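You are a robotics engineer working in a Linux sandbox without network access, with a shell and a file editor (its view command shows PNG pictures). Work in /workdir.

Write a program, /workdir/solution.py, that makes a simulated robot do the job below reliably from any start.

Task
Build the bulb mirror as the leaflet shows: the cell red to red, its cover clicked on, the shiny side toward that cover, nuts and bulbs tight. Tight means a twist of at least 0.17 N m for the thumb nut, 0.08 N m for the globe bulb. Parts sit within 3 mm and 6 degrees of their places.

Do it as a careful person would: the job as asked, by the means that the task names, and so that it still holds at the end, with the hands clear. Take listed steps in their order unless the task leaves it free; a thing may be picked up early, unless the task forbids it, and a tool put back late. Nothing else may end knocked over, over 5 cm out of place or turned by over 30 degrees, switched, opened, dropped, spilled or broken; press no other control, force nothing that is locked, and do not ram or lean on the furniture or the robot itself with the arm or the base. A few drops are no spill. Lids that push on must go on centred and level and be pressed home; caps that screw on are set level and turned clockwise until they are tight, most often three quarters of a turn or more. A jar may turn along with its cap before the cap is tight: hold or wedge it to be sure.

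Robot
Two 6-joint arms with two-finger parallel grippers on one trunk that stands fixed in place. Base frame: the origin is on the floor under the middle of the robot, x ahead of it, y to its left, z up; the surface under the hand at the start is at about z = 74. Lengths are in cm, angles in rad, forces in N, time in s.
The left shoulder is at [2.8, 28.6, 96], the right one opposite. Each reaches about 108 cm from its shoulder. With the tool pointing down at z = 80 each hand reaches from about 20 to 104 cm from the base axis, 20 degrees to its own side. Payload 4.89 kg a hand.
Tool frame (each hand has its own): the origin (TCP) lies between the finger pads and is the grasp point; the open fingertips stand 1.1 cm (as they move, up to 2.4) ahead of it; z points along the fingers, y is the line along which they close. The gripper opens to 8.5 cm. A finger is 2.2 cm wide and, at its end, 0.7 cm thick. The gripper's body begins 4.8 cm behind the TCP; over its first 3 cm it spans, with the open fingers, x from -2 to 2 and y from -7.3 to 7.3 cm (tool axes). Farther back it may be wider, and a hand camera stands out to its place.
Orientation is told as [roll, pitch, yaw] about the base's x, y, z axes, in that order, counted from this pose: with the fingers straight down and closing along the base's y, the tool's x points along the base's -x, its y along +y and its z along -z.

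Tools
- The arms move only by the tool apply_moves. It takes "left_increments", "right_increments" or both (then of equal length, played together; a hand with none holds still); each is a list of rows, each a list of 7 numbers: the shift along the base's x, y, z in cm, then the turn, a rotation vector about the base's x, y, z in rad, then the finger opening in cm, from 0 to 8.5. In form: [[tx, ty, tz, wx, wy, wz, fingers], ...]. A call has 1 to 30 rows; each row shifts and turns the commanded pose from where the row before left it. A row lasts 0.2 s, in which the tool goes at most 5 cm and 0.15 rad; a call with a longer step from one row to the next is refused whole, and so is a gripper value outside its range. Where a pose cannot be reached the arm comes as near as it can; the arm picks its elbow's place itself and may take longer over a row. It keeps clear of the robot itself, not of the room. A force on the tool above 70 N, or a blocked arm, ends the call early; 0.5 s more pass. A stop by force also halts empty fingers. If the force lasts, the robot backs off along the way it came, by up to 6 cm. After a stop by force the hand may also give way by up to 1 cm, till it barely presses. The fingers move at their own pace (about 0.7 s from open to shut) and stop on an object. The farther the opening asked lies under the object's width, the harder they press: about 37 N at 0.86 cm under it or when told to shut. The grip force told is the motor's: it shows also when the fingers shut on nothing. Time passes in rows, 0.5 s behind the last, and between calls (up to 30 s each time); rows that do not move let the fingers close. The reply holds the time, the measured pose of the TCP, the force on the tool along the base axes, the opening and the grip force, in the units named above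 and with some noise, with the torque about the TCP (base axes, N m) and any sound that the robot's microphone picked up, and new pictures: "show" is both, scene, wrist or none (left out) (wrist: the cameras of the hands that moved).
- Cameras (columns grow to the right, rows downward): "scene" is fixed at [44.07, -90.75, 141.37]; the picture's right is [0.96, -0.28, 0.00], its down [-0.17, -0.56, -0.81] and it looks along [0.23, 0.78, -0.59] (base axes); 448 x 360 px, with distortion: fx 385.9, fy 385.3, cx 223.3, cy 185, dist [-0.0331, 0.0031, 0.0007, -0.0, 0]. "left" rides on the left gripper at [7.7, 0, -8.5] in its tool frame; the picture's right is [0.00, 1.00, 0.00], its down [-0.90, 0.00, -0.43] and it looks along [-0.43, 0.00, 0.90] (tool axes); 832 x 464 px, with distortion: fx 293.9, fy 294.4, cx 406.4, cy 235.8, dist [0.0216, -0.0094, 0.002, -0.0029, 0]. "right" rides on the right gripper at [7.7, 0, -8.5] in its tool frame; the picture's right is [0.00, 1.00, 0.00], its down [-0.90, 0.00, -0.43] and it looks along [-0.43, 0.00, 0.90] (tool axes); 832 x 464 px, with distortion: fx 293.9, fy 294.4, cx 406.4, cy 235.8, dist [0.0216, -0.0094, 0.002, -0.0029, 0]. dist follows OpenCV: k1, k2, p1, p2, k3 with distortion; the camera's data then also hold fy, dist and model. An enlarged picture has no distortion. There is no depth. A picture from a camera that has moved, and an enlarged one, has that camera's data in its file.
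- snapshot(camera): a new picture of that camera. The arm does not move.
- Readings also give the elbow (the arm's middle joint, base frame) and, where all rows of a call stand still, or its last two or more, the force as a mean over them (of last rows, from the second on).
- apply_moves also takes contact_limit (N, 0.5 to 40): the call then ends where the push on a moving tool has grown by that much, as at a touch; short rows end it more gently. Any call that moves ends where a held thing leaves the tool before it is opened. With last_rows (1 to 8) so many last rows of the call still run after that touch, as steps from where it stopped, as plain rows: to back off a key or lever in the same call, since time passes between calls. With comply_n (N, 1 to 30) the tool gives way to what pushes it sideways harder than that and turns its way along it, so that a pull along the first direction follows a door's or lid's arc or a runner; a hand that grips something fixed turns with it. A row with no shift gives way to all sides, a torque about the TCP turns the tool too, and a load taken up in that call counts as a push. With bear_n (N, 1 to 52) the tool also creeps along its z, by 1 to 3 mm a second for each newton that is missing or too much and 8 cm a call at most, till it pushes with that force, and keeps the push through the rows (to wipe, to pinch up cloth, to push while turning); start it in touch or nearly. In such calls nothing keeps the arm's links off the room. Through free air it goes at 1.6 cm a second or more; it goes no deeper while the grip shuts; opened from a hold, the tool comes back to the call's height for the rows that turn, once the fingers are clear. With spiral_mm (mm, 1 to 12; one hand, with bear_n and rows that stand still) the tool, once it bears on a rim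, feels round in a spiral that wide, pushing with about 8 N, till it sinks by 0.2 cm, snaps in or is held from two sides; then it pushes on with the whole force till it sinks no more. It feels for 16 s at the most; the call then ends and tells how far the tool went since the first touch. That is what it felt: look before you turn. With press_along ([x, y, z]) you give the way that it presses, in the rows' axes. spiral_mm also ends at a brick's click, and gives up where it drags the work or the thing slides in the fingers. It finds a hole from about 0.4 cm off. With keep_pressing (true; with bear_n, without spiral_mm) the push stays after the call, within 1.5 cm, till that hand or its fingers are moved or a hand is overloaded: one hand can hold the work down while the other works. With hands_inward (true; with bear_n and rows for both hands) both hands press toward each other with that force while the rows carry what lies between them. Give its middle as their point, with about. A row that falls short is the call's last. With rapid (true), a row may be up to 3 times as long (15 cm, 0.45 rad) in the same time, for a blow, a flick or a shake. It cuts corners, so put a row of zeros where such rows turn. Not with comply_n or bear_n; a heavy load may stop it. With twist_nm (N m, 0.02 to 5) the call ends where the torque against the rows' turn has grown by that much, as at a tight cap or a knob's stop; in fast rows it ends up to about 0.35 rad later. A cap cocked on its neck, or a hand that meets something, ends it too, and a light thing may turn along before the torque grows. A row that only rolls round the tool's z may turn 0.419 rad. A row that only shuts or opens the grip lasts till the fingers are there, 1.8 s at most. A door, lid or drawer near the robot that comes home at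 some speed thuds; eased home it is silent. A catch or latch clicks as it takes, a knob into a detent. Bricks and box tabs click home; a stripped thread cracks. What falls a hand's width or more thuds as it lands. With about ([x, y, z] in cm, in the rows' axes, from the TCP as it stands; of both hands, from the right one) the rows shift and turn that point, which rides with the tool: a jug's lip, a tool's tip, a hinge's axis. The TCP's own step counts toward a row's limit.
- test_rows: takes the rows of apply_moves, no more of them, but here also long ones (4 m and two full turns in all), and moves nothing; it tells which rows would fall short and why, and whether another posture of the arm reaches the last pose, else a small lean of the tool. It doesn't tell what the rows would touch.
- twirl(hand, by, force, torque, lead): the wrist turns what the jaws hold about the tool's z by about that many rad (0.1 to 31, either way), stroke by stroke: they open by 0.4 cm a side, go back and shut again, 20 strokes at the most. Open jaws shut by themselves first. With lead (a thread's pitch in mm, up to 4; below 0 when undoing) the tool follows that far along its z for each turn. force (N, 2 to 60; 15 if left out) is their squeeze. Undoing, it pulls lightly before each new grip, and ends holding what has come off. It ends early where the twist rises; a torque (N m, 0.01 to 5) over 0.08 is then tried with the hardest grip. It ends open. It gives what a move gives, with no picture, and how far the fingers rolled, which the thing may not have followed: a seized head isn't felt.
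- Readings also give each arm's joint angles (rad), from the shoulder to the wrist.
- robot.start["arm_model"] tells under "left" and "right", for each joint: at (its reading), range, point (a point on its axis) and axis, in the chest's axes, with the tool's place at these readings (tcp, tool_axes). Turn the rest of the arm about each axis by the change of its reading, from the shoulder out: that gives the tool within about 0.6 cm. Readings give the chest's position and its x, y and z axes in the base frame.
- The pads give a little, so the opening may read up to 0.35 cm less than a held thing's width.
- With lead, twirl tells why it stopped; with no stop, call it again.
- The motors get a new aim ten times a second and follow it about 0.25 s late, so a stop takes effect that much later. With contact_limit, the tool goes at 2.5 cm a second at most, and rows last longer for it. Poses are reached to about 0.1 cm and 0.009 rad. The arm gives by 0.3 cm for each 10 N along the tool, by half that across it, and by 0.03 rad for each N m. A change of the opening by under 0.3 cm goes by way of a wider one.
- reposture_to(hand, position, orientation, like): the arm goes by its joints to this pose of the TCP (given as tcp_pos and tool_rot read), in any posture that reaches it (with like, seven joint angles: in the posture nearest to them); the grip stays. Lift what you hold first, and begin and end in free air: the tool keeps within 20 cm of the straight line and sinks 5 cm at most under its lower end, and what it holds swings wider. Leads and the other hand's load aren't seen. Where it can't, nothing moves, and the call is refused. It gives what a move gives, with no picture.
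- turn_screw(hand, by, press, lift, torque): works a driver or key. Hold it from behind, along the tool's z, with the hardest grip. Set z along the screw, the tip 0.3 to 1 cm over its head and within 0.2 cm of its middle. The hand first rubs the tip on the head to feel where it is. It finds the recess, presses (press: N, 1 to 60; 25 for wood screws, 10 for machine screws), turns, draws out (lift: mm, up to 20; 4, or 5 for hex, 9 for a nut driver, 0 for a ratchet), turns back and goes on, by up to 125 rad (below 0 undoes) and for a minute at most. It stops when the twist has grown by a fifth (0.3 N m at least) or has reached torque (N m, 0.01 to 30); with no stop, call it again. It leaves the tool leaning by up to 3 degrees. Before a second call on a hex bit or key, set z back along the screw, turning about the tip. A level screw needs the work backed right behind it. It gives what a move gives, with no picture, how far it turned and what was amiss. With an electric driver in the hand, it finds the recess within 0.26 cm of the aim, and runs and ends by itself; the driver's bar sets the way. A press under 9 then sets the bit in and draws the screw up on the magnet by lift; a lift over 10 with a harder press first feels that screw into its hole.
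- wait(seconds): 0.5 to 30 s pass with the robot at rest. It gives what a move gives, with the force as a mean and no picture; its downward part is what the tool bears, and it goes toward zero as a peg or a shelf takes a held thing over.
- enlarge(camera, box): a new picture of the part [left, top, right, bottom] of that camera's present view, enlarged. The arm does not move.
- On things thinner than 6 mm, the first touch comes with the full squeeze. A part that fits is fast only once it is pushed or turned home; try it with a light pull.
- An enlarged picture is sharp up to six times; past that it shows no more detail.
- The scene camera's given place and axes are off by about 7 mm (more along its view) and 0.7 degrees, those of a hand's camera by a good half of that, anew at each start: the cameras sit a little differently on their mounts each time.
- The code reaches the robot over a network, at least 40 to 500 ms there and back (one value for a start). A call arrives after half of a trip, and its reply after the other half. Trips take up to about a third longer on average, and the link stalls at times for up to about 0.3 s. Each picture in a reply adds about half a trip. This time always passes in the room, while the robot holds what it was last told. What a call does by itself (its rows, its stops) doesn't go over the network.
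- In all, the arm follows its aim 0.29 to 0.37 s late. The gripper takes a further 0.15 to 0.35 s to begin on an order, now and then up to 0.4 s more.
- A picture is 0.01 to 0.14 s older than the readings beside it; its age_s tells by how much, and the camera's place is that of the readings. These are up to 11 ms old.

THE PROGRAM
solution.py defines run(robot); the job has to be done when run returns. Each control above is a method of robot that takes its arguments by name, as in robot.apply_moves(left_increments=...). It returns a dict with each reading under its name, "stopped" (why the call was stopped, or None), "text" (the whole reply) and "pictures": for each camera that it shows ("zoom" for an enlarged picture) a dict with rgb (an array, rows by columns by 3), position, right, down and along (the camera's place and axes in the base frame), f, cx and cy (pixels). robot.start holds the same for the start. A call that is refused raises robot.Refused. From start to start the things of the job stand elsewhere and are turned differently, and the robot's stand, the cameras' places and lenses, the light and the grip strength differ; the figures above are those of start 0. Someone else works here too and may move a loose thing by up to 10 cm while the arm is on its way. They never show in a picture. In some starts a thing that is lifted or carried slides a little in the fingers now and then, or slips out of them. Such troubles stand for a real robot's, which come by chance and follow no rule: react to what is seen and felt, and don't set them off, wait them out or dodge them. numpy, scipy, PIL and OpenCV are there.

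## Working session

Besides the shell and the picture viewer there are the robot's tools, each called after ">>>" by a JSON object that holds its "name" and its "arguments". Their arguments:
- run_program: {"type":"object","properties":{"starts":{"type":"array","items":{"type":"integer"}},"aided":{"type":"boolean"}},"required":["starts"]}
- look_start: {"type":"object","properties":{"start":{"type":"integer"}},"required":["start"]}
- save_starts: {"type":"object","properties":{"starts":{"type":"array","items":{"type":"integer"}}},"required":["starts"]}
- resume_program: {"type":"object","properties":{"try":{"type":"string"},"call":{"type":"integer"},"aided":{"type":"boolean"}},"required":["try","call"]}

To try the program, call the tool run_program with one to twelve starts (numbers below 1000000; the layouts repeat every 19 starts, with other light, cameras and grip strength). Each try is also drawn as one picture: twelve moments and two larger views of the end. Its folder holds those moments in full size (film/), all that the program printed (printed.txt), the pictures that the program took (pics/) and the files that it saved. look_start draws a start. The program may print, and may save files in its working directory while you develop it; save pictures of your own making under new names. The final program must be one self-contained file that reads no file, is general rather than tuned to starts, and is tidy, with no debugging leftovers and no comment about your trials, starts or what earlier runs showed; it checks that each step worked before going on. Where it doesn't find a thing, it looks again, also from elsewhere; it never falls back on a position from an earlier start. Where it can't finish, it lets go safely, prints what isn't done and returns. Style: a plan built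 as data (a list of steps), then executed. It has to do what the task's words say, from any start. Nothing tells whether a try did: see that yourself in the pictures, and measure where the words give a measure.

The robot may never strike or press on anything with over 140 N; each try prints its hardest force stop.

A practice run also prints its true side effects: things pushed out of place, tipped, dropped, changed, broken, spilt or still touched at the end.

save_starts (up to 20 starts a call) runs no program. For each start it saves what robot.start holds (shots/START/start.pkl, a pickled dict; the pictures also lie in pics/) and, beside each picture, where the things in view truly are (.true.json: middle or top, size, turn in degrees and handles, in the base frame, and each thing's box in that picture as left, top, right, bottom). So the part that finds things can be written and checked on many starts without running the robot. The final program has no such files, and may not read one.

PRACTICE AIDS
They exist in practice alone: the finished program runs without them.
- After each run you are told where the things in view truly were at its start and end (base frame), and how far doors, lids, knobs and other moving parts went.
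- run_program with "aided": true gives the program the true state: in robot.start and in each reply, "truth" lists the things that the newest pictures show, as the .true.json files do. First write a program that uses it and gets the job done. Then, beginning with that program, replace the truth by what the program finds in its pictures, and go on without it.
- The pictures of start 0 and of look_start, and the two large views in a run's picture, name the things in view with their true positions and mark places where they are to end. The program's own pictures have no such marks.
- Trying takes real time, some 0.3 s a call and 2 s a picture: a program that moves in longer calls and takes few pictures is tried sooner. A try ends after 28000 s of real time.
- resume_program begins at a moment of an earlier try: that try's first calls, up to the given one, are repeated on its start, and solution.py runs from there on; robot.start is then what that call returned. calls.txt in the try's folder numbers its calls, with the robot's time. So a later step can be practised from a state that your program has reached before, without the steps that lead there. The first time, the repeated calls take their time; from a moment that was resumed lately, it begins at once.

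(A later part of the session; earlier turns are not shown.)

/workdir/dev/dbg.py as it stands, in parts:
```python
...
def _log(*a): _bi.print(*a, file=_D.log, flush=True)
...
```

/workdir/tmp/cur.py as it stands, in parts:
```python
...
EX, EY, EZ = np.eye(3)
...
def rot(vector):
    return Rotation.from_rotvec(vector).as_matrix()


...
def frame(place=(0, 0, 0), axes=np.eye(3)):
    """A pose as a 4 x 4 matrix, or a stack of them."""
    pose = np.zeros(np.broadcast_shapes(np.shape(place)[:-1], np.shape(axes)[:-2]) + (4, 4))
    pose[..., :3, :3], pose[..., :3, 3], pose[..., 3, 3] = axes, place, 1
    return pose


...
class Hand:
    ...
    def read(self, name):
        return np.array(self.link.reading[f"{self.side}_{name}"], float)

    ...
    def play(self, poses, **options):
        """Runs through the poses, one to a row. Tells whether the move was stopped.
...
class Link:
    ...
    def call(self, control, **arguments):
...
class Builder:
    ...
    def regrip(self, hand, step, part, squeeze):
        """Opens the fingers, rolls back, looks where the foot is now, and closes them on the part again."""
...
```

```bash
cd /workdir; cat src/f_arms.py src/g_planning.py
```

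```text
# ---------------------------------------------------------------- the arms
ROLL_LIMIT = 2.88
SHARP = 0.035  # the size of a pixel, on the thing looked at, that will do for measuring
LINK_RADII = np.array([9.0] * 4 + [6.0] * 9 + [6.3] * 4 + [4.5] * 2)
CAMERA = camera_model()


class Arm:
    """An arm's kinematics, for many poses at once. The last joint rolls the tool about its own axis."""

    def __init__(self, model, chest):
        self.moving = np.flatnonzero(np.any(model["axis"], 1))
        self.home, self.limits = (np.array(model[key])[self.moving] for key in ("at", "range"))
        self.points = carry(chest, np.array(model["point"])[self.moving])
        self.axes = unit(np.array(model["axis"])[self.moving]) @ chest[:3, :3].T
        self.tool = chest @ frame(model["tcp"], rot(rotvec(np.array(model["tool_axes"]).T)))
        self.clockwise = np.sign(self.axes[5] @ self.tool[:3, 2])

    def chain(self, joints):
        """The joints' points and axes, and the tool's pose."""
        link, points, axes = frame(np.zeros((len(joints), 3))), [], []
        for point, axis, angle in zip(self.points, self.axes, (joints - self.home).T):
            points.append(carry(link, point))
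            axes.append(link[:, :3, :3] @ axis)
            turn = rot(angle[:, None] * axis)
            link = link @ frame(point - turn @ point, turn)
        return np.stack(points, 1), np.stack(axes, 1), link @ self.tool

    def solve(self, poses):
        """Joint angles for tool poses, and which poses are comfortably within reach."""
        joints = np.tile(self.home, (len(poses), 1))
        for _ in range(24):
            points, axes, tool = self.chain(joints)
            ahead, axes = tool[:, None, :3, 2], axes[:, :5]
            miss = np.hstack([poses[:, :3, 3] - tool[:, :3, 3], 25 * np.cross(tool[:, :3, 2], poses[:, :3, 2])])
            if norm(miss).max() < 1e-3:
                break
            slopes = np.concatenate([np.cross(axes, tool[:, None, :3, 3] - points[:, :5]),
                                     25 * (axes - ahead * (axes * ahead).sum(2, keepdims=True))], 2)
            step = np.linalg.solve(slopes @ slopes.swapaxes(1, 2) + 2 * np.eye(5), slopes @ miss[..., None])[..., 0]
            joints[:, :5] += step * np.minimum(1, 0.3 / (np.abs(step).max(1, keepdims=True) + 1e-12))
        roll = np.arctan2((poses[:, :3, 0] * tool[:, :3, 1]).sum(1), (poses[:, :3, 0] * tool[:, :3, 0]).sum(1))
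        joints[:, 5] = wrap(joints[:, 5] + self.clockwise * roll)
        within = ((joints > self.limits[:, 0] + 0.05) & (joints < self.limits[:, 1] - 0.05)).all(1)
        easy = (joints[:, 2] > 0.3) & (np.abs(np.sin(joints[:, 4])) > 0.35)
        return joints, (norm(miss) < 0.05) & within & easy

    def roll(self, poses):
        """How far the wrist is rolled clockwise at these poses."""
        return self.clockwise * self.solve(poses)[0][:, 5]

    def rolled(self, poses, rolls):
        """The same poses with the wrist rolled to given angles."""
        return poses @ frame(axes=rot((rolls - self.roll(poses))[:, None] * EZ))

    def links(self, joints):
        """Middles of the balls (LINK_RADII) that enclose the arm."""
        points, _, tool = self.chain(joints)
        top, flange = carry(tool, [0, 0, -24]), carry(tool, [0, 0, -15])
        limbs = ((points[:, 1], points[:, 2], 4), (points[:, 2], points[:, 3], 9), (points[:, 3], points[:, 4], 2),
                 (points[:, 4], top, 2), (top, flange, 2))
        return np.stack([start + (end - start) * (k + 1) / count for start, end, count in limbs for k in range(count)], 1)


@lru_cache(maxsize=None)
def hand_skin(opening):
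    """Points all over a hand, and the margin that each needs: the fingers may come closer to things than the rest."""
    model = Model()
    model.solids = gripper_model(opening).solids[[0, 1, 3, 4]]
    fingers, body = model.skin(0.6), np.vstack([gripper_model(opening).skin(1.3), CAMERA.skin(1.3)])
    points = np.vstack([fingers, body[body[:, 2] < tip_reach(opening) - 4.2]])
    return points, np.where(np.arange(len(points)) < len(fingers), 0, 0.45)


def hand_room(obstacles, poses, opening):
    """How much room a hand has at each pose, up to 2.5 cm."""
    points, margins = hand_skin(round(opening, 1))
    chunks = np.array_split(poses.reshape(-1, 4, 4), poses.size // 1600 + 1)
    room = np.concatenate([(obstacles.distance(carry(chunk, points)) - margins).min(1) for chunk in chunks])
    return room.reshape(poses.shape[:-2])


def backed_off(poses, distances):
    """Each pose drawn back along its tool's axis by each distance."""
    return poses[..., None, :, :] @ frame(-np.array(distances, float)[:, None] * EZ)


class Hand:
    """One arm with its gripper and camera: its readings, its plain moves and its pictures."""

    def __init__(self, link, side):
        self.link, self.side, self.camera = link, side, Camera()
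        start = link.reading
        self.arm = Arm(start["arm_model"][side], frame(start["chest position"], np.array(start["chest axes"]).T))
        self.aim, self.opening = self.pose, min(8.5, self.width)
        self.lens = start["pictures"][side]
        self.mount = inverse(self.pose) @ View(self.lens, self.camera, None).told
        self.load, self.hold, self.held = None, None, None  # the part in the fingers, its Hold, its pose in the tool's frame

    def read(self, name):
        return np.array(self.link.reading[f"{self.side}_{name}"], float)

    @property
    def pose(self):
        return frame(self.read("tcp_pos"), Rotation.from_euler("xyz", self.read("tool_rot")).as_matrix() @ DOWN)

    @property
    def width(self):
        return float(self.read("grip_width"))

    @property
    def other(self):
        return next(hand for hand in self.link.hands if hand is not self)

    def pinches(self, width):
        return self.read("finger_force") > 2 and max(0.3 * width, width - 0.55) < self.width < width + 0.45

    def bulk(self, pose=None, camera=True):
        """The arm and hand as placed models, now or at another pose."""
        pose, links = self.pose if pose is None else pose, Model()
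        for middle, radius in zip(self.arm.links(self.arm.solve(pose[None])[0])[0], LINK_RADII):
            links.solid(middle - radius, middle + radius, BALL)
        return [(gripper_model(round(self.width, 1)), pose)] + [(CAMERA, pose), (links, UPRIGHT)] * camera

    def arm_room(self, obstacles, poses):
        """How much room the arm has at each pose; less than none where it is out of reach."""
        joints, reached = self.arm.solve(poses)
        room = (obstacles.distance(self.arm.links(joints), 12) - LINK_RADII)[:, 4:].min(1)
        return np.where(reached & (np.abs(joints[:, 5]) < ROLL_LIMIT + 0.1), room, -9)

    def play(self, poses, **options):
        """Runs through the poses, one to a row. Tells whether the move was stopped.

        The arm strays a little on a long way and jitters at each stop, so the aim is drawn toward where it arrives."""
        start, stopped = self.aim, False
        for first in range(0, len(poses), 30):
            rows = []
            for pose in poses[first:first + 30]:
                rows.append([*map(float, pose[:3, 3] - self.aim[:3, 3]), *map(float, rotvec(pose @ inverse(self.aim))), self.opening])
                self.aim = pose
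            stopped = bool(self.link.call("apply_moves", **{f"{self.side}_increments": rows}, **options)["stopped"])
            if stopped:
                self.aim = self.pose
                break
        stray = self.pose[:3, 3] - self.aim[:3, 3]
        if norm(stray) < 1:
            self.aim = shifted(self.aim, min(1, 0.45 + gap(start, self.aim)[0] / 12) * stray)
        if self.load:
            self.load.pose = self.pose @ self.held
        return stopped

    def way_to(self, goal, step):
        distance, angle = gap(self.aim, goal)
        return between(self.aim, goal, int(max(distance / step, angle / 0.14)) + 1)

    def slide(self, goal, step=2.0, **options):
        """Goes straight to a pose. Tells whether the move was stopped."""
        return self.play([*self.way_to(goal, step), goal], **options)

    def rest(self, rows=2):
        self.play([self.aim] * rows)

    def settle(self, goal):
        """Makes sure that the hand has come to the goal."""
        for _ in range(3):
            distance, angle = gap(self.pose, goal)
            if distance < 0.9 and angle < 0.025:
                return
            self.rest(3)
            if gap(self.pose, goal)[0] > 5:
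                break
            self.aim = self.pose
            self.slide(goal, 1.0)
        self.aim = self.pose
        raise Trouble(f"the {self.side} arm did not reach its goal")

    def grip(self, opening):
        """Moves the fingers and waits till they are there, or press on something."""
        closing, self.opening = opening < self.width, float(np.clip(opening, 0, 8.5))
        for _ in range(4):
            self.rest(3)
            if abs(self.width - self.opening) < 0.12 or (closing and self.read("finger_force") > 2):
                return

    def let_go(self, opening):
        self.load = None
        self.grip(opening)

    def view_from(self, pose, picture=None, robot=None):
        """A picture as a view; without one, the view that the camera would have from a pose."""
        view = View(picture or self.lens, self.camera, Solids(self.bulk(pose, False) + (robot or self.other.bulk())))
        if picture is None:
            view.told = pose @ self.mount
        return view

    def glance(self):
        return self.view_from(self.pose, self.link.call("snapshot", camera=self.side)["pictures"][self.side])

    def look(self, points):
        """Enlarged pictures that, side by side, show what is to be seen of some points."""
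        whole, views = self.view_from(self.pose), []
        seen = whole.sees(points)
        points = points[seen] if seen.any() else points
        pixels = np.clip(whole.project(points), 0, whole.size)
        zoom = np.clip(np.median(norm(points - whole.eye)) / whole.focal[0] / SHARP, 1, 6)
        low, span = pixels.min(0) - 16, np.ptp(pixels, axis=0) + 32
        counts = np.clip(np.ceil(span * zoom / whole.size - 0.4), 1, (2, 3))
        half = np.clip(span / counts / 2 + 2, whole.size / 12, whole.size / 2 - 1)
        for tile, filled in zip(*np.unique((pixels - low) * counts // span, axis=0, return_counts=True)):
            if filled > 0.06 * len(points):
                middle = np.clip(low + (tile + 0.5) * span / counts, half, whole.size - 1 - half)
                box = [int(edge) for edge in (*(middle - half), *(middle + half))]
                views.append(self.view_from(self.pose, self.link.call("enlarge", camera=self.side, box=box)["pictures"]["zoom"]))
        return views


class Link:
    """The line to the robot, and its latest readings."""

    def __init__(self, robot):
        self.robot, self.reading, self.sounds = robot, dict(robot.start), ""
        self.hands = [Hand(self, side) for side in ("left", "right")]

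    def call(self, control, **arguments):
        try:
            reply = getattr(self.robot, control)(**arguments)
        except self.robot.Refused as refusal:
            for hand in self.hands:
                hand.aim = hand.pose
            raise Trouble(f"the robot refused a call: {refusal}") from refusal
        self.reading.update(reply)
        self.sounds += str(reply.get("heard") or "")
        return reply


# ---------------------------------------------------------------- planning
def route(hand, goal, obstacles, lowest=0.0):
    """Poses, one to a row, that take a hand and its load to a goal clear of the obstacles; None if there are none.

    It tries the straight way and ways up, over and down: first with ample room and not under the lowest height, then
    slower ones with less. The wrist rolls within its range."""
    start, arm = hand.aim, hand.arm
    load = carry(hand.held, hand.load.kind.model.skin(1.0)) if hand.load else None

    def room(poses):
        least = np.minimum(hand_room(obstacles, poses, hand.width), hand.arm_room(obstacles, poses))
        return least if load is None else np.minimum(least, obstacles.distance(carry(poses, load)).min(1))

    def leg(a, b, step):
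        rolls = arm.roll(np.stack([a, b]))
        swing = np.cross(a[:3, 2], b[:3, 2])
        end = frame(b[:3, 3], rot(unit(swing) * angle_between(a[:3, 2], b[:3, 2])) @ a[:3, :3])
        distance, angle = gap(a, end)
        count = int(max(distance / step, (angle + abs(rolls[1] - rolls[0])) / 0.13)) + 1
        while True:
            poses = arm.rolled(between(a, end, count), np.linspace(*rolls, count + 1)[1:])
            if norm(rotvec(poses @ inverse(np.vstack([a[None], poses[:-1]])))).max() < 0.145 or count > 120:
                return poses
            count += 1 + count // 8

    ends = room(np.stack([start, goal]))
    if ends[1] < 0:
        return None
    top = max(start[2, 3], goal[2, 3])
    direct = [None] * bool(min(start[2, 3], goal[2, 3]) >= lowest or norm(goal[:2, 3] - start[:2, 3]) < 6)
    heights = [*direct, *(max(top, lowest) + np.array([0, 1.5, 3, 6, 10, 15, 20]))]
    for clearance, height in [*product([2.2], heights), *product([1.0], [*heights[:4], None, *(top + np.arange(0, 9, 2))])]:
        corners = [start, goal] if height is None else [
            start, shifted(start, (height - start[2, 3]) * EZ), shifted(goal, (height - goal[2, 3]) * EZ), goal]
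        legs = [(a, b) for a, b in zip(corners, corners[1:]) if sum(gap(a, b)) > 0.01]
        poses = np.vstack([leg(a, b, 1.5) for a, b in legs] + [goal[None]])
        needed = np.minimum.reduce([np.full(len(poses), clearance)] + [
            least - 0.15 * (2.2 / clearance) + 0.14 * clearance * norm(poses[:, :2, 3] - end[:2, 3])
            for least, end in zip(ends, (start, goal))])
        if (room(poses) > needed).all():
            pace = clearance * (1.4 if hand.load else 2.0)
            return np.vstack([np.vstack([leg(a, b, pace), b[None]]) for a, b in legs] + [goal[None]])
    return None


def viewpoints(points, elevations, stretch=1.0):
    """Tool poses from which a hand's camera has the points in the upper middle of its picture."""
    middle = (points.min(0) + points.max(0)) / 2
    distance, poses = stretch * np.clip(2.2 * norm(points - middle).max(), 24, 42), []
    for elevation, heading in product(elevations, range(0, 360, 20)):
        sight = (turned(EZ, heading) @ turned(EY, -elevation))[:3, :3] @ -EZ
        axes = (turned(EZ, heading) @ turned(EY, 19 - elevation))[:3, :3] @ DOWN
        poses.append(frame(middle - distance * sight - axes @ (7.7, 0, -8.5), axes))
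    return np.array(poses)


def knowledge(view, things, others, spread):
    """How much a view would tell about the things' pose, as an information matrix in units of its spread."""
    points, _, out, outer = visible_edges(view, things, others)
    edges = Edges(points, out, outer, np.zeros(len(points)), outer, 0.04)
    slopes = edges.slopes(frame(things[0].middle)) * spread
    return edges.weight * slopes.T @ slopes


@lru_cache(maxsize=None)
def pinches(kind, hold):
    """The tool's poses on a part, in the part's frame, that keep the open hand clear of it; and what each costs."""
    poses, costs = [], []
    for (rank, depth), flip, angle in product(enumerate(hold.depths), (1,) if kind.alike is ANY_SPIN else (1, -1), range(0, 360, 10)):
        across = flip * np.eye(3)[hold.across]
        ahead = turned(across, angle)[:3, :3] @ -EZ
        poses.append(frame(hold.point + (depth - tip_reach(hold.width)) * ahead, np.c_[np.cross(across, ahead), across, ahead]))
        costs.append(hold.cost + 0.25 * rank)
    poses = np.array(poses)
    clear = hand_room(Solids([(kind.model, UPRIGHT)]), backed_off(poses, (0, 2, 4)), min(8.5, hold.width + 0.7)).min(1) > 0.1
    return poses[clear], np.array(costs)[clear]


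def placing_room(hand, obstacles, tools, width, rise):
    """How much room a hand has to come down from rise cm above each pose, to open there, and to draw back."""
    descent = shifted(tools[:, None], np.linspace(0, rise, 6)[:, None] ** 2 / rise * EZ)
    return np.minimum.reduce([hand_room(obstacles, descent, width).min(1),
                              hand_room(obstacles, backed_off(tools, (0, 1.5, 3.5, 6)), min(8.5, width + 0.8)).min(1),
                              hand.arm_room(obstacles, tools), hand.arm_room(obstacles, shifted(tools, (rise + 1.5) * EZ))])


@dataclass
class Grasp:
    cost: float
    hand: Hand
    hold: Hold
    opening: float
    tool: np.ndarray  # in the part's frame, as the part lies
    target: np.ndarray  # the part's pose at which it is let go


def plan_grasp(scene, hands, part, targets, rise):
    """The best way to pick a part up so that it can be lowered, from rise cm above, to one of the target poses."""
    kind, obstacles, plans = part.kind, scene.obstacles([part]), []
    for hold in kind.holds:
        if plans and min(plan.cost for plan in plans) < hold.cost + 0.2:
            break
        tools, costs = pinches(kind, hold)
        tools, costs = (np.array(kind.alike)[:, None] @ tools).reshape(-1, 4, 4), np.tile(costs, len(kind.alike))
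        steep = lean(part.pose @ tools) < 1.0
        tools, costs = tools[steep], (costs + lean(part.pose @ tools))[steep]
        if not len(tools):
            continue
        picks = part.pose @ tools
        openings, least = np.zeros(len(tools)), hand_room(obstacles, picks, hold.width)
        for extra, penalty in ((1.5, 0), (0.7, 0.3)):
            untried, opening = np.flatnonzero((openings == 0) & (least > 0.1)), min(8.5, hold.width + extra)
            if len(untried):
                room = hand_room(obstacles, backed_off(picks[untried], (0, 0.9, 2.5, 4.5, 7)), opening)
                openings[untried] = opening * (room.min(1) > 0.12)
                costs[untried] += (penalty + 0.6 * np.maximum(0, 1 - room[:, 1:].min(1))) * (room.min(1) > 0.12)
        tools, costs, openings = tools[openings > 0], costs[openings > 0], openings[openings > 0]
        for hand in hands if len(tools) else ():
            picks = part.pose @ tools
            reachable = np.minimum(hand.arm_room(obstacles, picks), hand.arm_room(obstacles, shifted(picks, 12 * EZ))) > 0.5
            side = 0.012 * abs(part.pose[1, 3] - hand.arm.points[0, 1])
            places = np.array(targets)[:, None] @ tools
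            total = costs + side + 0.03 * np.abs(hand.arm.roll(picks)) + 1.5 * lean(places)
            total[(lean(places) > 0.9) | ~reachable] = np.inf
            order = np.argsort(total, axis=None)[:min(720, np.isfinite(total).sum())]
            for first in range(0, len(order), 60):
                target, tool = np.unravel_index(order[first:first + 60], total.shape)
                ends = places[target, tool]
                room = placing_room(hand, obstacles, ends, hold.width, rise)
                cost = total[target, tool] + 0.5 * np.maximum(0, 1 - room) + 0.03 * np.abs(hand.arm.roll(ends))
                plans += [Grasp(cost[k], hand, hold, openings[tool[k]], tools[tool[k]], targets[target[k]])
                          for k in np.flatnonzero(room > 0.1)]
                if (room > 0.1).any():
                    break
    return min(plans, key=lambda plan: plan.cost, default=None)
```

```bash
cd /workdir; cat dev/dbg.py dev/fake.py dev/lg.sh dev/und.py; cat src/e_scene.py
```

```text
# ================================================================ development wrapper
import sys as _sys, pickle as _pickle, time as _time, traceback as _tb, os as _os, builtins as _bi
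cv2.setNumThreads(1)
np.set_printoptions(precision=2, suppress=True, linewidth=250)
_D = type('D', (), dict(log=None, n=0, pic=0, dump=0, link=None, truth=[], b=None))
_KINDS = {k.name: k for k in list(globals().values()) if isinstance(k, Kind)}
_NAMES = {'foot': 'mirror foot', 'post': 'grooved post', 'cover': 'battery cover', 'cell': 'battery cell', 'bulb': 'globe bulb', 'nut': 'thumb nut', 'panel': 'mirror panel', 'leaflet': 'mirror leaflet'}
def _log(*a): _bi.print(*a, file=_D.log, flush=True)
def print(*a):
    _log('###', *a)
    if not str(a[0]).startswith('Done'): _bi.print(f"[{_D.n}]", str(a[0])[:200])
def _where():
    return '>'.join([f.name for f in _tb.extract_stack() if not f.name.startswith(('_', '<')) and f.name not in ('run', 'perform', 'persist', 'play', 'call', 'prepare', 'put_in', 'mount', 'slide', 'rest', 'lower')][-3:])
class _P(_pickle.Pickler):
    def persistent_id(s, o):
        if isinstance(o, Kind): return ('kind', o.name)
        if isinstance(o, Hold): return ('hold', o.point, o.across, o.width, o.depths, o.cost)
        if isinstance(o, Thing): return ('thing', id(o), o.kind.name, o.pose)
        if isinstance(o, View): return ('view', o.file, o.told, o.camera.correction, o.camera.table_tone, o.focal, o.centre, o.distortion, vars(o.robot), o.side)
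        if isinstance(o, Solids): return ('solids', vars(o))
        if isinstance(o, Fit): return ('fit', vars(o))
def _dump(o):
    _D.dump += 1
    with open(f'dump/{_D.dump}.pkl', 'wb') as f: _P(f).dump(o)
    return _D.dump
_call = Link.call
def _lcall(s, control, **a):
    _D.n += 1
    r = _call(s, control, **a)
    if r.get('truth'): _D.truth = r['truth']['things'] if isinstance(r['truth'], dict) else r['truth']
    side = a.get('camera') or next((k.split('_')[0] for k in a if k.endswith('ments')), 'right')
    if control in ('snapshot', 'enlarge'):
        _log(f"{_D.n} {side[0]} {control} {a.get('box', '')} {_where()}")
    else:
        g = lambda k: r[f'{side}_{k}']
        h = [h for h in s.hands if h.side == side][0]
        _log(f"{_D.n} t{r['time_s']:.0f} {side[0]} {len(a.get(side + '_increments', []))}r { {k: v for k, v in a.items() if not k.endswith('ments')} or ''} {g('tcp_pos')} e{gap(h.pose, h.aim)[0]:.2f}/{gap(h.pose, h.aim)[1]:.3f} F{g('force')} M{g('moment')} w{g('grip_width')}/{g('finger_force')} j{g('joint angles')[6]} {_where()} {'STOP' + str(r['stopped'])[14:17] + str(r['stopped']).split(':')[-1][:24] if r['stopped'] else ''} {r.get('heard') or ''}")
    return r
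Link.call = _lcall
_vf = Hand.view_from
def _view_from(s, pose, picture=None, robot=None):
    v = _vf(s, pose, picture, robot); v.side = s.side; v.file = None
    if picture is not None:
        v.file = _os.path.abspath(f'dump/v{_D.n}.png'); cv2.imwrite(v.file, v.rgb[..., ::-1], [cv2.IMWRITE_PNG_COMPRESSION, 1])
    return v
Hand.view_from = _view_from
def _err(t):
    try: return _err2(t)
    except Exception as e: return repr(e)
def _err2(t):
    m = t.kind.model.solids; lo, hi = (m[:, 1:4] - m[:, 4:7]).min(0), (m[:, 1:4] + m[:, 4:7]).max(0); c = carry(t.pose, (lo + hi) / 2)
    tr = min([u for u in _D.truth if u['name'] == _NAMES.get(t.kind.name, t.kind.name)], key=lambda u: norm(u['centre'] - c), default=None)
    o = f"at {c} yaw {np.degrees(np.arctan2(t.pose[1, 0], t.pose[0, 0])):.1f} tilt {np.degrees(angle_between(t.pose[:3, 2], EZ)):.1f}"
    return o + (f" TRUE d{tr['centre'] - c} yaw {tr['yaw']} tilt {tr['tilt']}" if tr else '')
_fit = fit
def fit(things, views, others, pivot, spread, reach=0.4, tries=1):
    r = _fit(things, views, others, pivot, spread, reach, tries); w = _where()
    if 'find_' not in w and not (w.endswith('best_reading>fit') and r.score < 1.15 and things[0].kind in (POST, BULB)):
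        k = _dump(dict(things=things, views=views, others=others, pivot=pivot, spread=spread, reach=reach, tries=tries, result=r))
        t = moved(things, r.change)[0]
        _log(f"  FIT{k} {t.kind.name} {len(views)}v e{r.edges:.2f}({r.shown:.0f}) c{r.colour:.2f} moved {norm(t.middle - things[0].middle):.2f}/{np.degrees(norm(rotvec(r.change))):.1f} {_err(t)} {w}")
    return r
_cal = calibrate
def calibrate(foot, views, others, reaches):
    k = _dump(dict(things=[foot], views=views, others=others)); _cal(foot, views, others, reaches)
    _log(f"  CAL{k}", _err(foot), [(h.camera.correction[:3, 3], rotvec(h.camera.correction) * 100) for h in _D.b.hands], np.array([np.divide(*edge_tally([foot], [v], others)) for v in views]))
_fp = Builder.find_parts
def _find_parts(s, atlas):
    k = _dump(dict(views=atlas.views, low=s.scene.low, high=s.scene.high, furniture=s.scene.furniture, built=s.scene.built, missing=s.missing)); t0 = _time.process_time(); _fp(s, atlas)
    _log(f"  SURVEY{k} {_time.process_time() - t0:.0f}s")
    for t in s.scene.things: _log('    ', t.kind.name, _err(t))
Builder.find_parts = _find_parts
_pg = plan_grasp
def plan_grasp(scene, hands, part, targets, rise):
    g = _pg(scene, hands, part, targets, rise)
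    k = _dump(dict(things=scene.things, low=scene.low, high=scene.high, part=part, targets=targets, rise=rise))
    _log(f'  GRASP{k} {part.kind.name}', g and f'{g.hand.side} cost {g.cost:.2f} hold{part.kind.holds.index(g.hold)} open {g.opening:.1f} lean {lean(part.pose @ g.tool):.2f}/{lean(g.target @ g.tool):.2f}')
    return g
plan_grasp.__name__ = '_pg'
_fi = Builder.feel_in
def _feel_in(s, hand, seat, nudges):
    _log(f'  IN {hand.load.kind.name}', _err(hand.load)); r = _fi(s, hand, seat, nudges); _log(f'  IN -> {r} rel', carry(inverse(s.scene.foot.pose), hand.load.pose[:3, 3]) - carry(inverse(s.scene.foot.pose), seat[:3, 3])); return r
Builder.feel_in = _feel_in
_lo = Builder.lower
def _lower(s, hand, *a):
    r = _lo(s, hand, *a); _log('    part rel', carry(inverse(s.scene.foot.pose), hand.load.pose[:3, 3])); return r
Builder.lower = _lower
_bi_init = Builder.__init__
def _binit(s, robot): _bi_init(s, robot); _D.b = s
Builder.__init__ = _binit
if _os.path.exists('/workdir/dev/hook.py'): exec(open('/workdir/dev/hook.py').read())
_run = run
def run(robot):
    _D.log = open('log.txt', 'w'); _os.makedirs('dump', exist_ok=True); t0 = _time.time()
    try: _run(robot)
    except Exception:
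        _log(_tb.format_exc()); _bi.print(_tb.format_exc()[-400:])
    _bi.print(f"calls {_D.n} robot {_D.b.link.reading['time_s']:.0f}s real {_time.time() - t0:.0f}s cpu {_time.process_time():.0f}s built {len(_D.b.scene.built)}")
"logic test: kinematic robot, perfect vision"
from t_post import *
import cur,traceback
def scene_of(s):
    f=f'/workdir/tmp/full{s}.pkl'; K={k.name:k for k in vars(cur).values() if isinstance(k,Kind)}
    if not os.path.exists(f'/workdir/runs/009_start{s}'):
        NAMES['mirror panel']=PANEL; T=[]
        for u in truth(s):
            k=NAMES[u['name']]; c=np.array(u['centre']); R=turned(EZ,u['yaw'])
            if k is LEAFLET: t=Thing(k,frame(c)@R@frame([0,-9.65,-13.3])@turned(EX,-30))
            else:
                t=Thing(k,R@k.rests[0] if k is CELL else R); sk=t.skin(); t.pose=shifted(t.pose,c-(sk.min(0)+sk.max(0))/2)
            T.append(t)
        x=min(t.skin()[:,0].min() for t in T)-3; return np.array([x,-70.]),np.array([x+82,70.]),T
    if not os.path.exists(f):
        V,S,A=prep(s)
        for anyhow in (False,True):
          for kind,n in((COVER,1),(PANEL,1),(POST,2),(BAR,1),(CELL,1),(BULB,3),(NUT,2)):
            n-=sum(p.kind is kind for p in S.loose)
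            if n: S.find_parts(kind,A,n,anyhow)
        pickle.dump((S.low,S.high,[(t.kind.name,t.pose) for t in S.things]),open(f,'wb'))
    low,high,T=pickle.load(open(f,'rb')); return low,high,[Thing(K[n],p) for n,p in T]
class Fake:
    class Refused(Exception): pass
    def __init__(s,n):
        s.start=pickle.load(open(f'/workdir/shots/{n}/start.pkl','rb')); s.r=dict(s.start); s.t=0; s.calls=s.pics=0; s.turned={}
    def bind(s,b): s.b=b; s.pose={h.side:h.pose for h in b.hands}
    def out(s,**k):
        for h,p in s.pose.items():
            s.r[h+'_tcp_pos']=p[:3,3].round(2); s.r[h+'_tool_rot']=Rotation.from_matrix(p[:3,:3]@DOWN).as_euler('xyz').round(3)
        s.calls+=1; return {**s.r,'stopped':None,**k}
    def snapshot(s,camera):
        h=[h for h in s.b.hands if h.side==camera][0]; c=s.pose[camera]@h.mount; s.pics+=1; s.t+=.5
        p=dict(s.start['pictures'][camera],position=c[:3,3],right=c[:3,0],down=c[:3,1],along=c[:3,2]); return s.out(pictures={camera:p,'zoom':p})
    def enlarge(s,camera,box):
        assert 0<=box[0]<box[2]<=832 and 0<=box[1]<box[3]<=464,box
        return s.snapshot(camera)
    def wait(s,seconds): s.t+=seconds; return s.out()
    def apply_moves(s,contact_limit=None,twist_nm=None,**k):
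        (name,rows),=[(a,b) for a,b in k.items() if a.endswith('ments')]; side=name.split('_')[0]; h=[h for h in s.b.hands if h.side==side][0]; rows=np.array(rows); assert 1<=len(rows)<=30
        P=[]; p=s.pose[side]; stop=None; sc=s.b.scene; s.t+=.9
        for r in rows:
            lim=.419 if norm(np.cross(r[3:6],p[:3,2]))<.01 else .15
            if norm(r[:3])>5 or norm(r[3:6])>lim or not 0<=r[6]<=8.5: print('REFUSED',r); raise s.Refused(str(r))
            p=frame(p[:3,3]+r[:3],rot(r[3:6])@p[:3,:3]); s.t+=.2
            if h.load and contact_limit and r[2]<0:
                t=Thing(h.load.kind,p@h.held); floor=t.skin()[:,2].min()-TABLE
                for st in PLAN:
                    seat=s.b.seats(st)[0]
                    if st.kind is t.kind and norm(Thing(t.kind,seat).middle[:2]-t.middle[:2])<1: floor=t.middle[2]-Thing(t.kind,seat).middle[2]
                if floor<0: p=shifted(p,-floor*EZ); stop='contact'; s.b.link.sounds='x'
            if twist_nm:
                key=len(sc.built); s.turned[key]=s.turned.get(key,0)-r[5]; th=PLAN[key-1].kind.thread
                if s.turned[key]>th.start/th.pitch*6.283: stop='twist'
            P.append(p)
            if stop: break
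        s.pose[side]=p; P=np.array(P); j,ok=h.arm.solve(P)
        if not ok.all() or np.abs(j[:,5]).max()>3.05 or np.abs(np.diff(j,axis=0)).max(initial=0)>.6: print('  !! reach',side,ok.mean(),np.abs(j[:,5]).max())
        near=[t for t in sc.things if t.kind.holds and min(norm(carry(t.pose@a,o.point)-carry(p,[0,0,1.6])) for o in t.kind.holds for a in t.kind.alike[:2])<1.5]
        room=min(hand_room(s.b.scene.obstacles(near+[h.load])+Solids(h.other.bulk()),P,rows[-1,6] if not h.load else h.hold.width).min(),1) if len(P)>1 and norm(rows[:,:6]).max()>0 else 1
        if room<-.05: print('  !! room',side,round(room,2),p[:3,3],[f.name for f in traceback.extract_stack()][-7:-3])
        w=rows[-1,6]; f=0
        for t in near+[h.load]*bool(h.load):
            o=max(t.kind.holds,key=lambda o:abs(t.pose[:3,o.across]@p[:3,1]))
            if w<o.width: w,f=o.width-.03,10
        s.r[side+'_grip_width']=w; s.r[side+'_finger_force']=f; s.r[side+'_moment']=[0,0,.3*bool(twist_nm and stop)] if twist_nm else s.r[side+'_moment']
        return s.out(stopped=stop)
def test(n):
    low,high,T=scene_of(n); robot=Fake(n); print('=====',n,len(T))
    cur.fit=lambda *a,**k:Fit(np.eye(4),100,100,1); cur.edge_tally=lambda *a:(100,100); cur.calibrate=lambda *a:None; Camera.balance=lambda *a:None
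    def table(s,v): s.low,s.high=low,high
    def furn(s,a): s.furniture=s.furniture or [t for t in T if t.kind in(LEAFLET,BULB_TRAY,FRAME_TRAY)]
    def foot(s,a): s.built=s.built or [t for t in T if t.kind is FOOT]; return True
    def parts(b,a): b.scene.loose=[t for t in T if t.kind.holds and t not in b.scene.built]
    Scene.find_table,Scene.find_furniture,Scene.find_foot,Builder.find_parts=table,furn,foot,parts; Scene.chart=lambda s,v:None
    def init(b,r): INIT(b,r); r.bind(b)
    def plan(sc,hands,part,*a):
        t0=time.time(); g=PG(sc,hands,part,*a)
        print(f'  grasp {part.kind.name}',g and f'{g.hand.side} cost {g.cost:.2f} hold{part.kind.holds.index(g.hold)} open {g.opening:.1f} lean {lean(part.pose@g.tool):.2f}/{lean(g.target@g.tool):.2f}',f'{time.time()-t0:.1f}s t={robot.t:.0f} calls {robot.calls} pics {robot.pics} cpu {time.time()-T0:.0f}'); return g
    Builder.__init__=init; cur.plan_grasp=plan; T0=time.time(); cur.print=lambda m:m.startswith('Done') or print(m)
    try: run(robot)
    except Exception: traceback.print_exc()
    print(f'end t={robot.t:.0f} calls {robot.calls} pics {robot.pics} cpu {time.time()-T0:.0f}')
INIT,PG=Builder.__init__,plan_grasp
if __name__=='__main__':
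    if sys.argv[1]=='prep':
        for n in map(int,sys.argv[2:]):
            T=scene_of(n)[2]; tr=truth(n); NAMES['mirror panel']=PANEL; o=''
            for t in T[4:]:
                sk=t.skin(); c=(sk.min(0)+sk.max(0))/2; d=min([norm(u['centre']-c) for u in tr if NAMES[u['name']] is t.kind]+[99])
                if d>.6: o+=f' {t.kind.name} {d:.1f}'
            print(n,len(T),o,flush=True)
    else:
        for n in map(int,sys.argv[1:]): test(n)
#!/bin/bash
# lg.sh RUN from to [regex] : compact log lines
sed -n "$2,$3p" /workdir/runs/$1/log.txt | grep -E "${4:-.}" | sed -e "s/{'contact_limit': \([0-9.]*\)}/CL\1/" -e 's/ j-\?[0-9.]* / /' -e 's/stopped in row \([0-9]*\) ([a-z ]*): the force on the tool changed.*; the comm[a-z ]*/STOP\1 /' -e 's/, /,/g' | cut -c1-${5:-190}
"load dumps of a run with the current source"
from lib import *
import cur
KINDS={k.name:k for k in vars(cur).values() if isinstance(k,Kind)}
class U(pickle.Unpickler):
    def persistent_load(s,p):
        c=s.__dict__.setdefault('c',{})
        if p[0]=='kind': return KINDS[p[1]]
        if p[0]=='hold': return Hold(*p[1:])
        if p[0]=='thing': return c.setdefault(p[1],Thing(KINDS[p[2]],p[3]))
        if p[0]=='solids': o=Solids([]); vars(o).update(p[1]); return o
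        if p[0]=='fit': return Fit(**p[1])
        v=View.__new__(View); v.file,v.told=p[1:3]; v.camera=c.setdefault(p[9],Camera(p[3],p[4])); v.focal,v.centre,v.distortion=p[5:8]; v.robot=Solids([]); vars(v.robot).update(p[8])
        v.rgb=cv2.imread(v.file)[...,::-1]; v.size=np.array(v.rgb.shape[1::-1]); v.cache={}; v.side=p[9]; return v
def rundir(r): return glob.glob(f'/workdir/runs/{r}')[0]
def und(r,k): return U(open(f'{rundir(r)}/dump/{k}.pkl','rb')).load()
def draw(view,things,others):
    im=np.ascontiguousarray(view.rgb[...,::-1]).copy(); e=measure_edges(view,things,others,.1)
    for u,ok in zip(view.project(e.points),e.matched): cv2.circle(im,tuple(int(a) for a in np.round(u*8)),12,(0,255,0) if ok else (0,0,255),-1,cv2.LINE_AA,3)
    h,w=im.shape[:2]; k=min(464/h,832/w); im=cv2.resize(im,None,fx=k,fy=k,interpolation=cv2.INTER_AREA); return np.pad(im,((0,464-im.shape[0]),(0,832-im.shape[1]),(0,0)))
if __name__=='__main__':
    ims=[]
    for k in sys.argv[2:]:
        d=und(sys.argv[1],k); T=moved(d['things'],d['result'].change) if 'result' in d else d['things']
        ims+=[draw(v,T,d['others']) for v in (d['views'][-2:] if 'result' in d else d['views'])]
    sheet(ims,'/workdir/tmp/a.png',2 if len(ims)<7 else 3,832 if len(ims)<7 else 600)
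# ---------------------------------------------------------------- the scene
FACING_THE_ROBOT = range(-134, -45, 4)


class Trouble(Exception):
    """A step did not go as it should; it can be tried anew."""


class Scene:
    """What is known of the table and of the things on it."""

    def __init__(self):
        self.low, self.high = np.array([20.0, -85.0]), np.array([125.0, 85.0])
        self.furniture, self.built, self.loose = [], [], []
        self.atlas = None

    @property
    def foot(self):
        return self.built[0]

    @property
    def things(self):
        return self.furniture + self.built + self.loose

    def solids(self, without=()):
        return solids_of(thing for thing in self.things if thing not in without)

    def obstacles(self, without=()):
        """The things, the table, the unknown room beside and behind it, and the robot's trunk."""
        room, (near, right), (far, left) = Model(), self.low, self.high
        room.solid([near - 1, -150, 0], [200, 150, TABLE])
        room.solid([near - 1, left + 8, 0], [200, 150, 115])
        room.solid([near - 1, -150, 0], [200, right - 8, 115])
        room.solid([far - 1, -150, 0], [200, 150, 200])
        room.solid([-20, -30, 0], [16, 30, 110])
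        return Solids([(room, UPRIGHT)] + [(thing.kind.model, thing.pose) for thing in self.things if thing not in without])

    def skyline(self, without=()):
        """The height of the tallest thing that might have been moved."""
        return max((thing.skin()[:, 2].max() for thing in self.built + self.loose if thing not in without), default=TABLE)

    def around(self, step):
        """Points on what is built, near the seat of a step."""
        part = Thing(step.kind, self.foot.pose @ step.seat)
        points = np.vstack([thing.skin() for thing in self.built])
        return points[norm(points - part.middle) < norm(part.skin() - part.middle).max() + 7]

    def find_table(self, views):
        atlas = Atlas(views, self.low, self.high, 1.0)
        green = (atlas.layer("table", TABLE, atlas.clear) > 0.6).astype(np.uint8)
        cells = atlas.grid[cv2.morphologyEx(green, cv2.MORPH_OPEN, np.ones((5, 5))) > 0][:, :2]
        if len(cells) < 1000:
            raise Trouble("the table is not to be seen")
        self.low, self.high = cells.min(0), cells.max(0)

    def chart(self, views):
        self.atlas = Atlas(views, self.low, self.high)
        return self.atlas

    def find_furniture(self, atlas):
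        """Finds the leaflet on its stand and the trays. They only matter as obstacles."""
        self.furniture = []
        for kinds, count in (([LEAFLET], 1), ([BULB_TRAY, FRAME_TRAY], 2)):
            pose, found = lying(kinds[0], kinds[0].rests[0], TABLE), []
            for score, change in atlas.search([Thing(kinds[0], pose)], [], FACING_THE_ROBOT, count, 20):
                if score > 0.35:
                    _, place, kind = ranked([(*best_reading(kind, change @ pose, atlas.views, self.solids(), ON_TABLE, 1.0), kind)
                                             for kind in kinds])[0]
                    found.append(Thing(kind, place))
            self.furniture += found

    def find_foot(self, atlas):
        """Looks for the foot, with what is built on it; tells whether it was found."""
        built = moved(self.built, frame(TABLE * EZ) @ inverse(self.foot.pose)) if self.built else [Thing(FOOT, frame(TABLE * EZ))]
        others, found = self.solids(self.built), []
        for score, change in atlas.search(built, self.furniture, range(0, 360, 4), 3):
            for turn in FOOT.mistakable if score > 0.15 else ():
                guess = moved(built, change @ turn)
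                result = fit(guess, atlas.views, others, guess[0].pose, ON_TABLE, 0.9)
                found.append((result, moved(guess, result.change)))
        result, placed = max(found, key=lambda entry: entry[0].score, default=(Fit(UPRIGHT), None))
        if result.score < 0.5:
            return False
        self.built = self.built or placed
        for thing, there in zip(self.built, placed):
            thing.pose = there.pose
        return True

    def guesses(self, kind, atlas, count, anyhow):
        """Poses at which the colours suggest a part: lying as usual, or anyhow and also on top of the foot."""
        trays = sorted((thing for thing in self.furniture if thing.kind is not LEAFLET), key=lambda tray: tray.kind is BULB_TRAY)
        found = [(1.0, tray.pose @ turn @ PANEL_CLIPS) for turn in QUARTERS[:4 if anyhow else 1] for tray in trays if kind is PANEL]
        found += [(0.3, self.foot.pose @ step.seat) for step in PLAN[len(self.built) - 1:][:3] if anyhow and step.kind is kind]
        floors = (0.25, 2.2, 4.7) if anyhow else (0.25,)
        for rest, floor in product(kind.rests if anyhow else kind.rests[:kind.usual], floors):
            pose = lying(kind, rest, TABLE + floor)
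            turns = [0] if kind.alike is ANY_SPIN and abs(rest[2, 2]) > 0.99 else range(0, 360, 5 if kind in (BAR, PANEL) else 12)
            for score, change in atlas.search([Thing(kind, pose)], self.things, turns, 2 * count + 1):
                on_foot = (np.abs(carry(inverse(self.foot.pose), change[:3, 3])[:2]) < (12, 5)).all()
                on_tray = any(np.abs(carry(inverse(tray.pose), change[:3, 3])[:2]).max() < 12 for tray in trays)
                if score > 0.2 and (floor < 1 or on_foot):
                    found.append((score, shifted(change @ pose, (0.5 * on_tray - 0.25) * (floor < 1) * EZ)))
        return [pose for _, pose in sorted(found, key=lambda entry: -entry[0])[:3 * count + 9 * anyhow + 2]]

    def find_parts(self, kind, atlas, count, anyhow=False):
        """Adds up to count loose parts of a kind that are not known yet, and returns them."""
        others, places, found = self.solids(), [], []
        for pose in self.guesses(kind, atlas, count, anyhow):
            if anyhow or kind.usual > 1 or sum(place[0][0].edges > 0.8 for place in places) < count:
                reading = best_reading(kind, pose, atlas.views, others, LOOSE, 0.6, 5)
                part = Thing(kind, reading[1])
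                if reading[0].good and part.skin()[:, 2].min() > TABLE - 0.8:
                    same = [place for place in places if norm(Thing(kind, place[0][1]).middle - part.middle) < 2.0]
                    if same:
                        same[0].append(reading)
                    else:
                        places.append([reading])
        for _, pose in ranked([ranked(place)[0] for place in places]):
            part = Thing(kind, pose, list(atlas.views))
            apart = np.median(self.solids().distance(carry(pose, kind.model.spots[:, :3]))) > 0.2
            if len(found) < count and apart:
                found.append(part)
                self.loose.append(part)
        return found

    def free_spot(self, part):
        """The bare stretch of table, within easy reach, that is farthest from everything else."""
        low, high = np.maximum(self.low + 9, (38, -48)), np.minimum(self.high - 9, (82, 48))
        spots = lattice(np.arange(low[0], high[0], 2), np.arange(low[1], high[1], 2), [TABLE + 0.4])
        room = self.solids([part]).distance(spots, 12) - 0.03 * norm(spots - part.middle)
        return spots[room.argmax()] * [1, 1, 0]
```

```bash
cd /workdir; cat > dev/hook.py <<'EOF'
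_tight = Builder.tighten
def _tighten(s, hand, step, part):
    if step.name == 'the middle bulb' and not getattr(_D, 'tested', 0):
        _D.tested = 1
        s.regrip(hand, step, part, step.kind.squeeze)
        for k in range(32):
            hand.play([hand.aim @ frame(axes=rot(0.08 * EZ))])
            m = [hand.read('moment')[2]]
            for _ in range(2 * int(m[0] > 0.06)):
                s.link.call('wait', seconds=0.5); m.append(hand.read('moment')[2])
            _log(f'  TIGHT {step.kind.name} {0.08 * (k + 1):.2f} {np.mean(m):.3f}', np.array(m), hand.read('finger_force'))
            if np.mean(m) > 0.18 or 'crack' in s.link.sounds: break
    _tight(s, hand, step, part)
Builder.tighten = _tighten
_pr = print
def print(*a):
    _pr(*a)
    if not str(a[0]).startswith('Done'):
        _D.bad = getattr(_D, 'bad', 0) + 1
        if _D.bad > 9: raise RuntimeError('too many troubles')
EOF
export OMP_NUM_THREADS=1 OPENBLAS_NUM_THREADS=1; cd dev; (timeout 560 python fake.py 2 5 12 > ../tmp/fa.txt 2>&1 &) ; timeout 560 python fake.py 3 13 7 > ../tmp/fb.txt 2>&1; sleep 5; grep -v "^  grasp" ../tmp/fa.txt ../tmp/fb.txt | cut -c1-220 | uniq -c | head -100
```

```text
      1 ../tmp/fb.txt:===== 3 15
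      1 ../tmp/fb.txt:  !! room right -0.29 [53.46 -0.36 91.71] ['tighten', 'regrip', 'grip', 'rest']
      1 ../tmp/fb.txt:  !! room right -0.29 [ 54.93 -20.3   91.71] ['tighten', 'regrip', 'grip', 'rest']
      1 ../tmp/fb.txt:end t=1131 calls 584 pics 177 cpu 88
      1 ../tmp/fb.txt:===== 13 15
      1 ../tmp/fb.txt:At the cover: the cover is not in the fingers any more.
      1 ../tmp/fb.txt:  !! room left -0.28 [63.9  21.14 91.71] ['tighten', 'regrip', 'grip', 'rest']
      1 ../tmp/fb.txt:  !! room right -0.29 [62.53  1.18 91.71] ['tighten', 'regrip', 'grip', 'rest']
      1 ../tmp/fb.txt:end t=1181 calls 615 pics 192 cpu 85
      1 ../tmp/fb.txt:===== 7 15
      1 ../tmp/fb.txt:At the cover: the cover is not in the fingers any more.
      6 ../tmp/fb.txt:At the first post, groove inward: there is no free way for the right hand.
      1 ../tmp/fb.txt:Stopped: the first post, groove inward did not succeed. Not done: the first post, groove inward; the second post, groove inward; the panel, shiny side to the cover; the light bar; the first nut; the second 
      2 ../tmp/fb.txt:At setting a part down: the post cannot be set down as it is held.
      1 ../tmp/fb.txt:The left hand stays where it is: setting a part down did not succeed.
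      2 ../tmp/fb.txt:At clearing a hand: there is no free way for the right hand.
      1 ../tmp/fb.txt:The right hand stays where it is: clearing a hand did not succeed.
      1 ../tmp/fb.txt:end t=275 calls 143 pics 59 cpu 43
```

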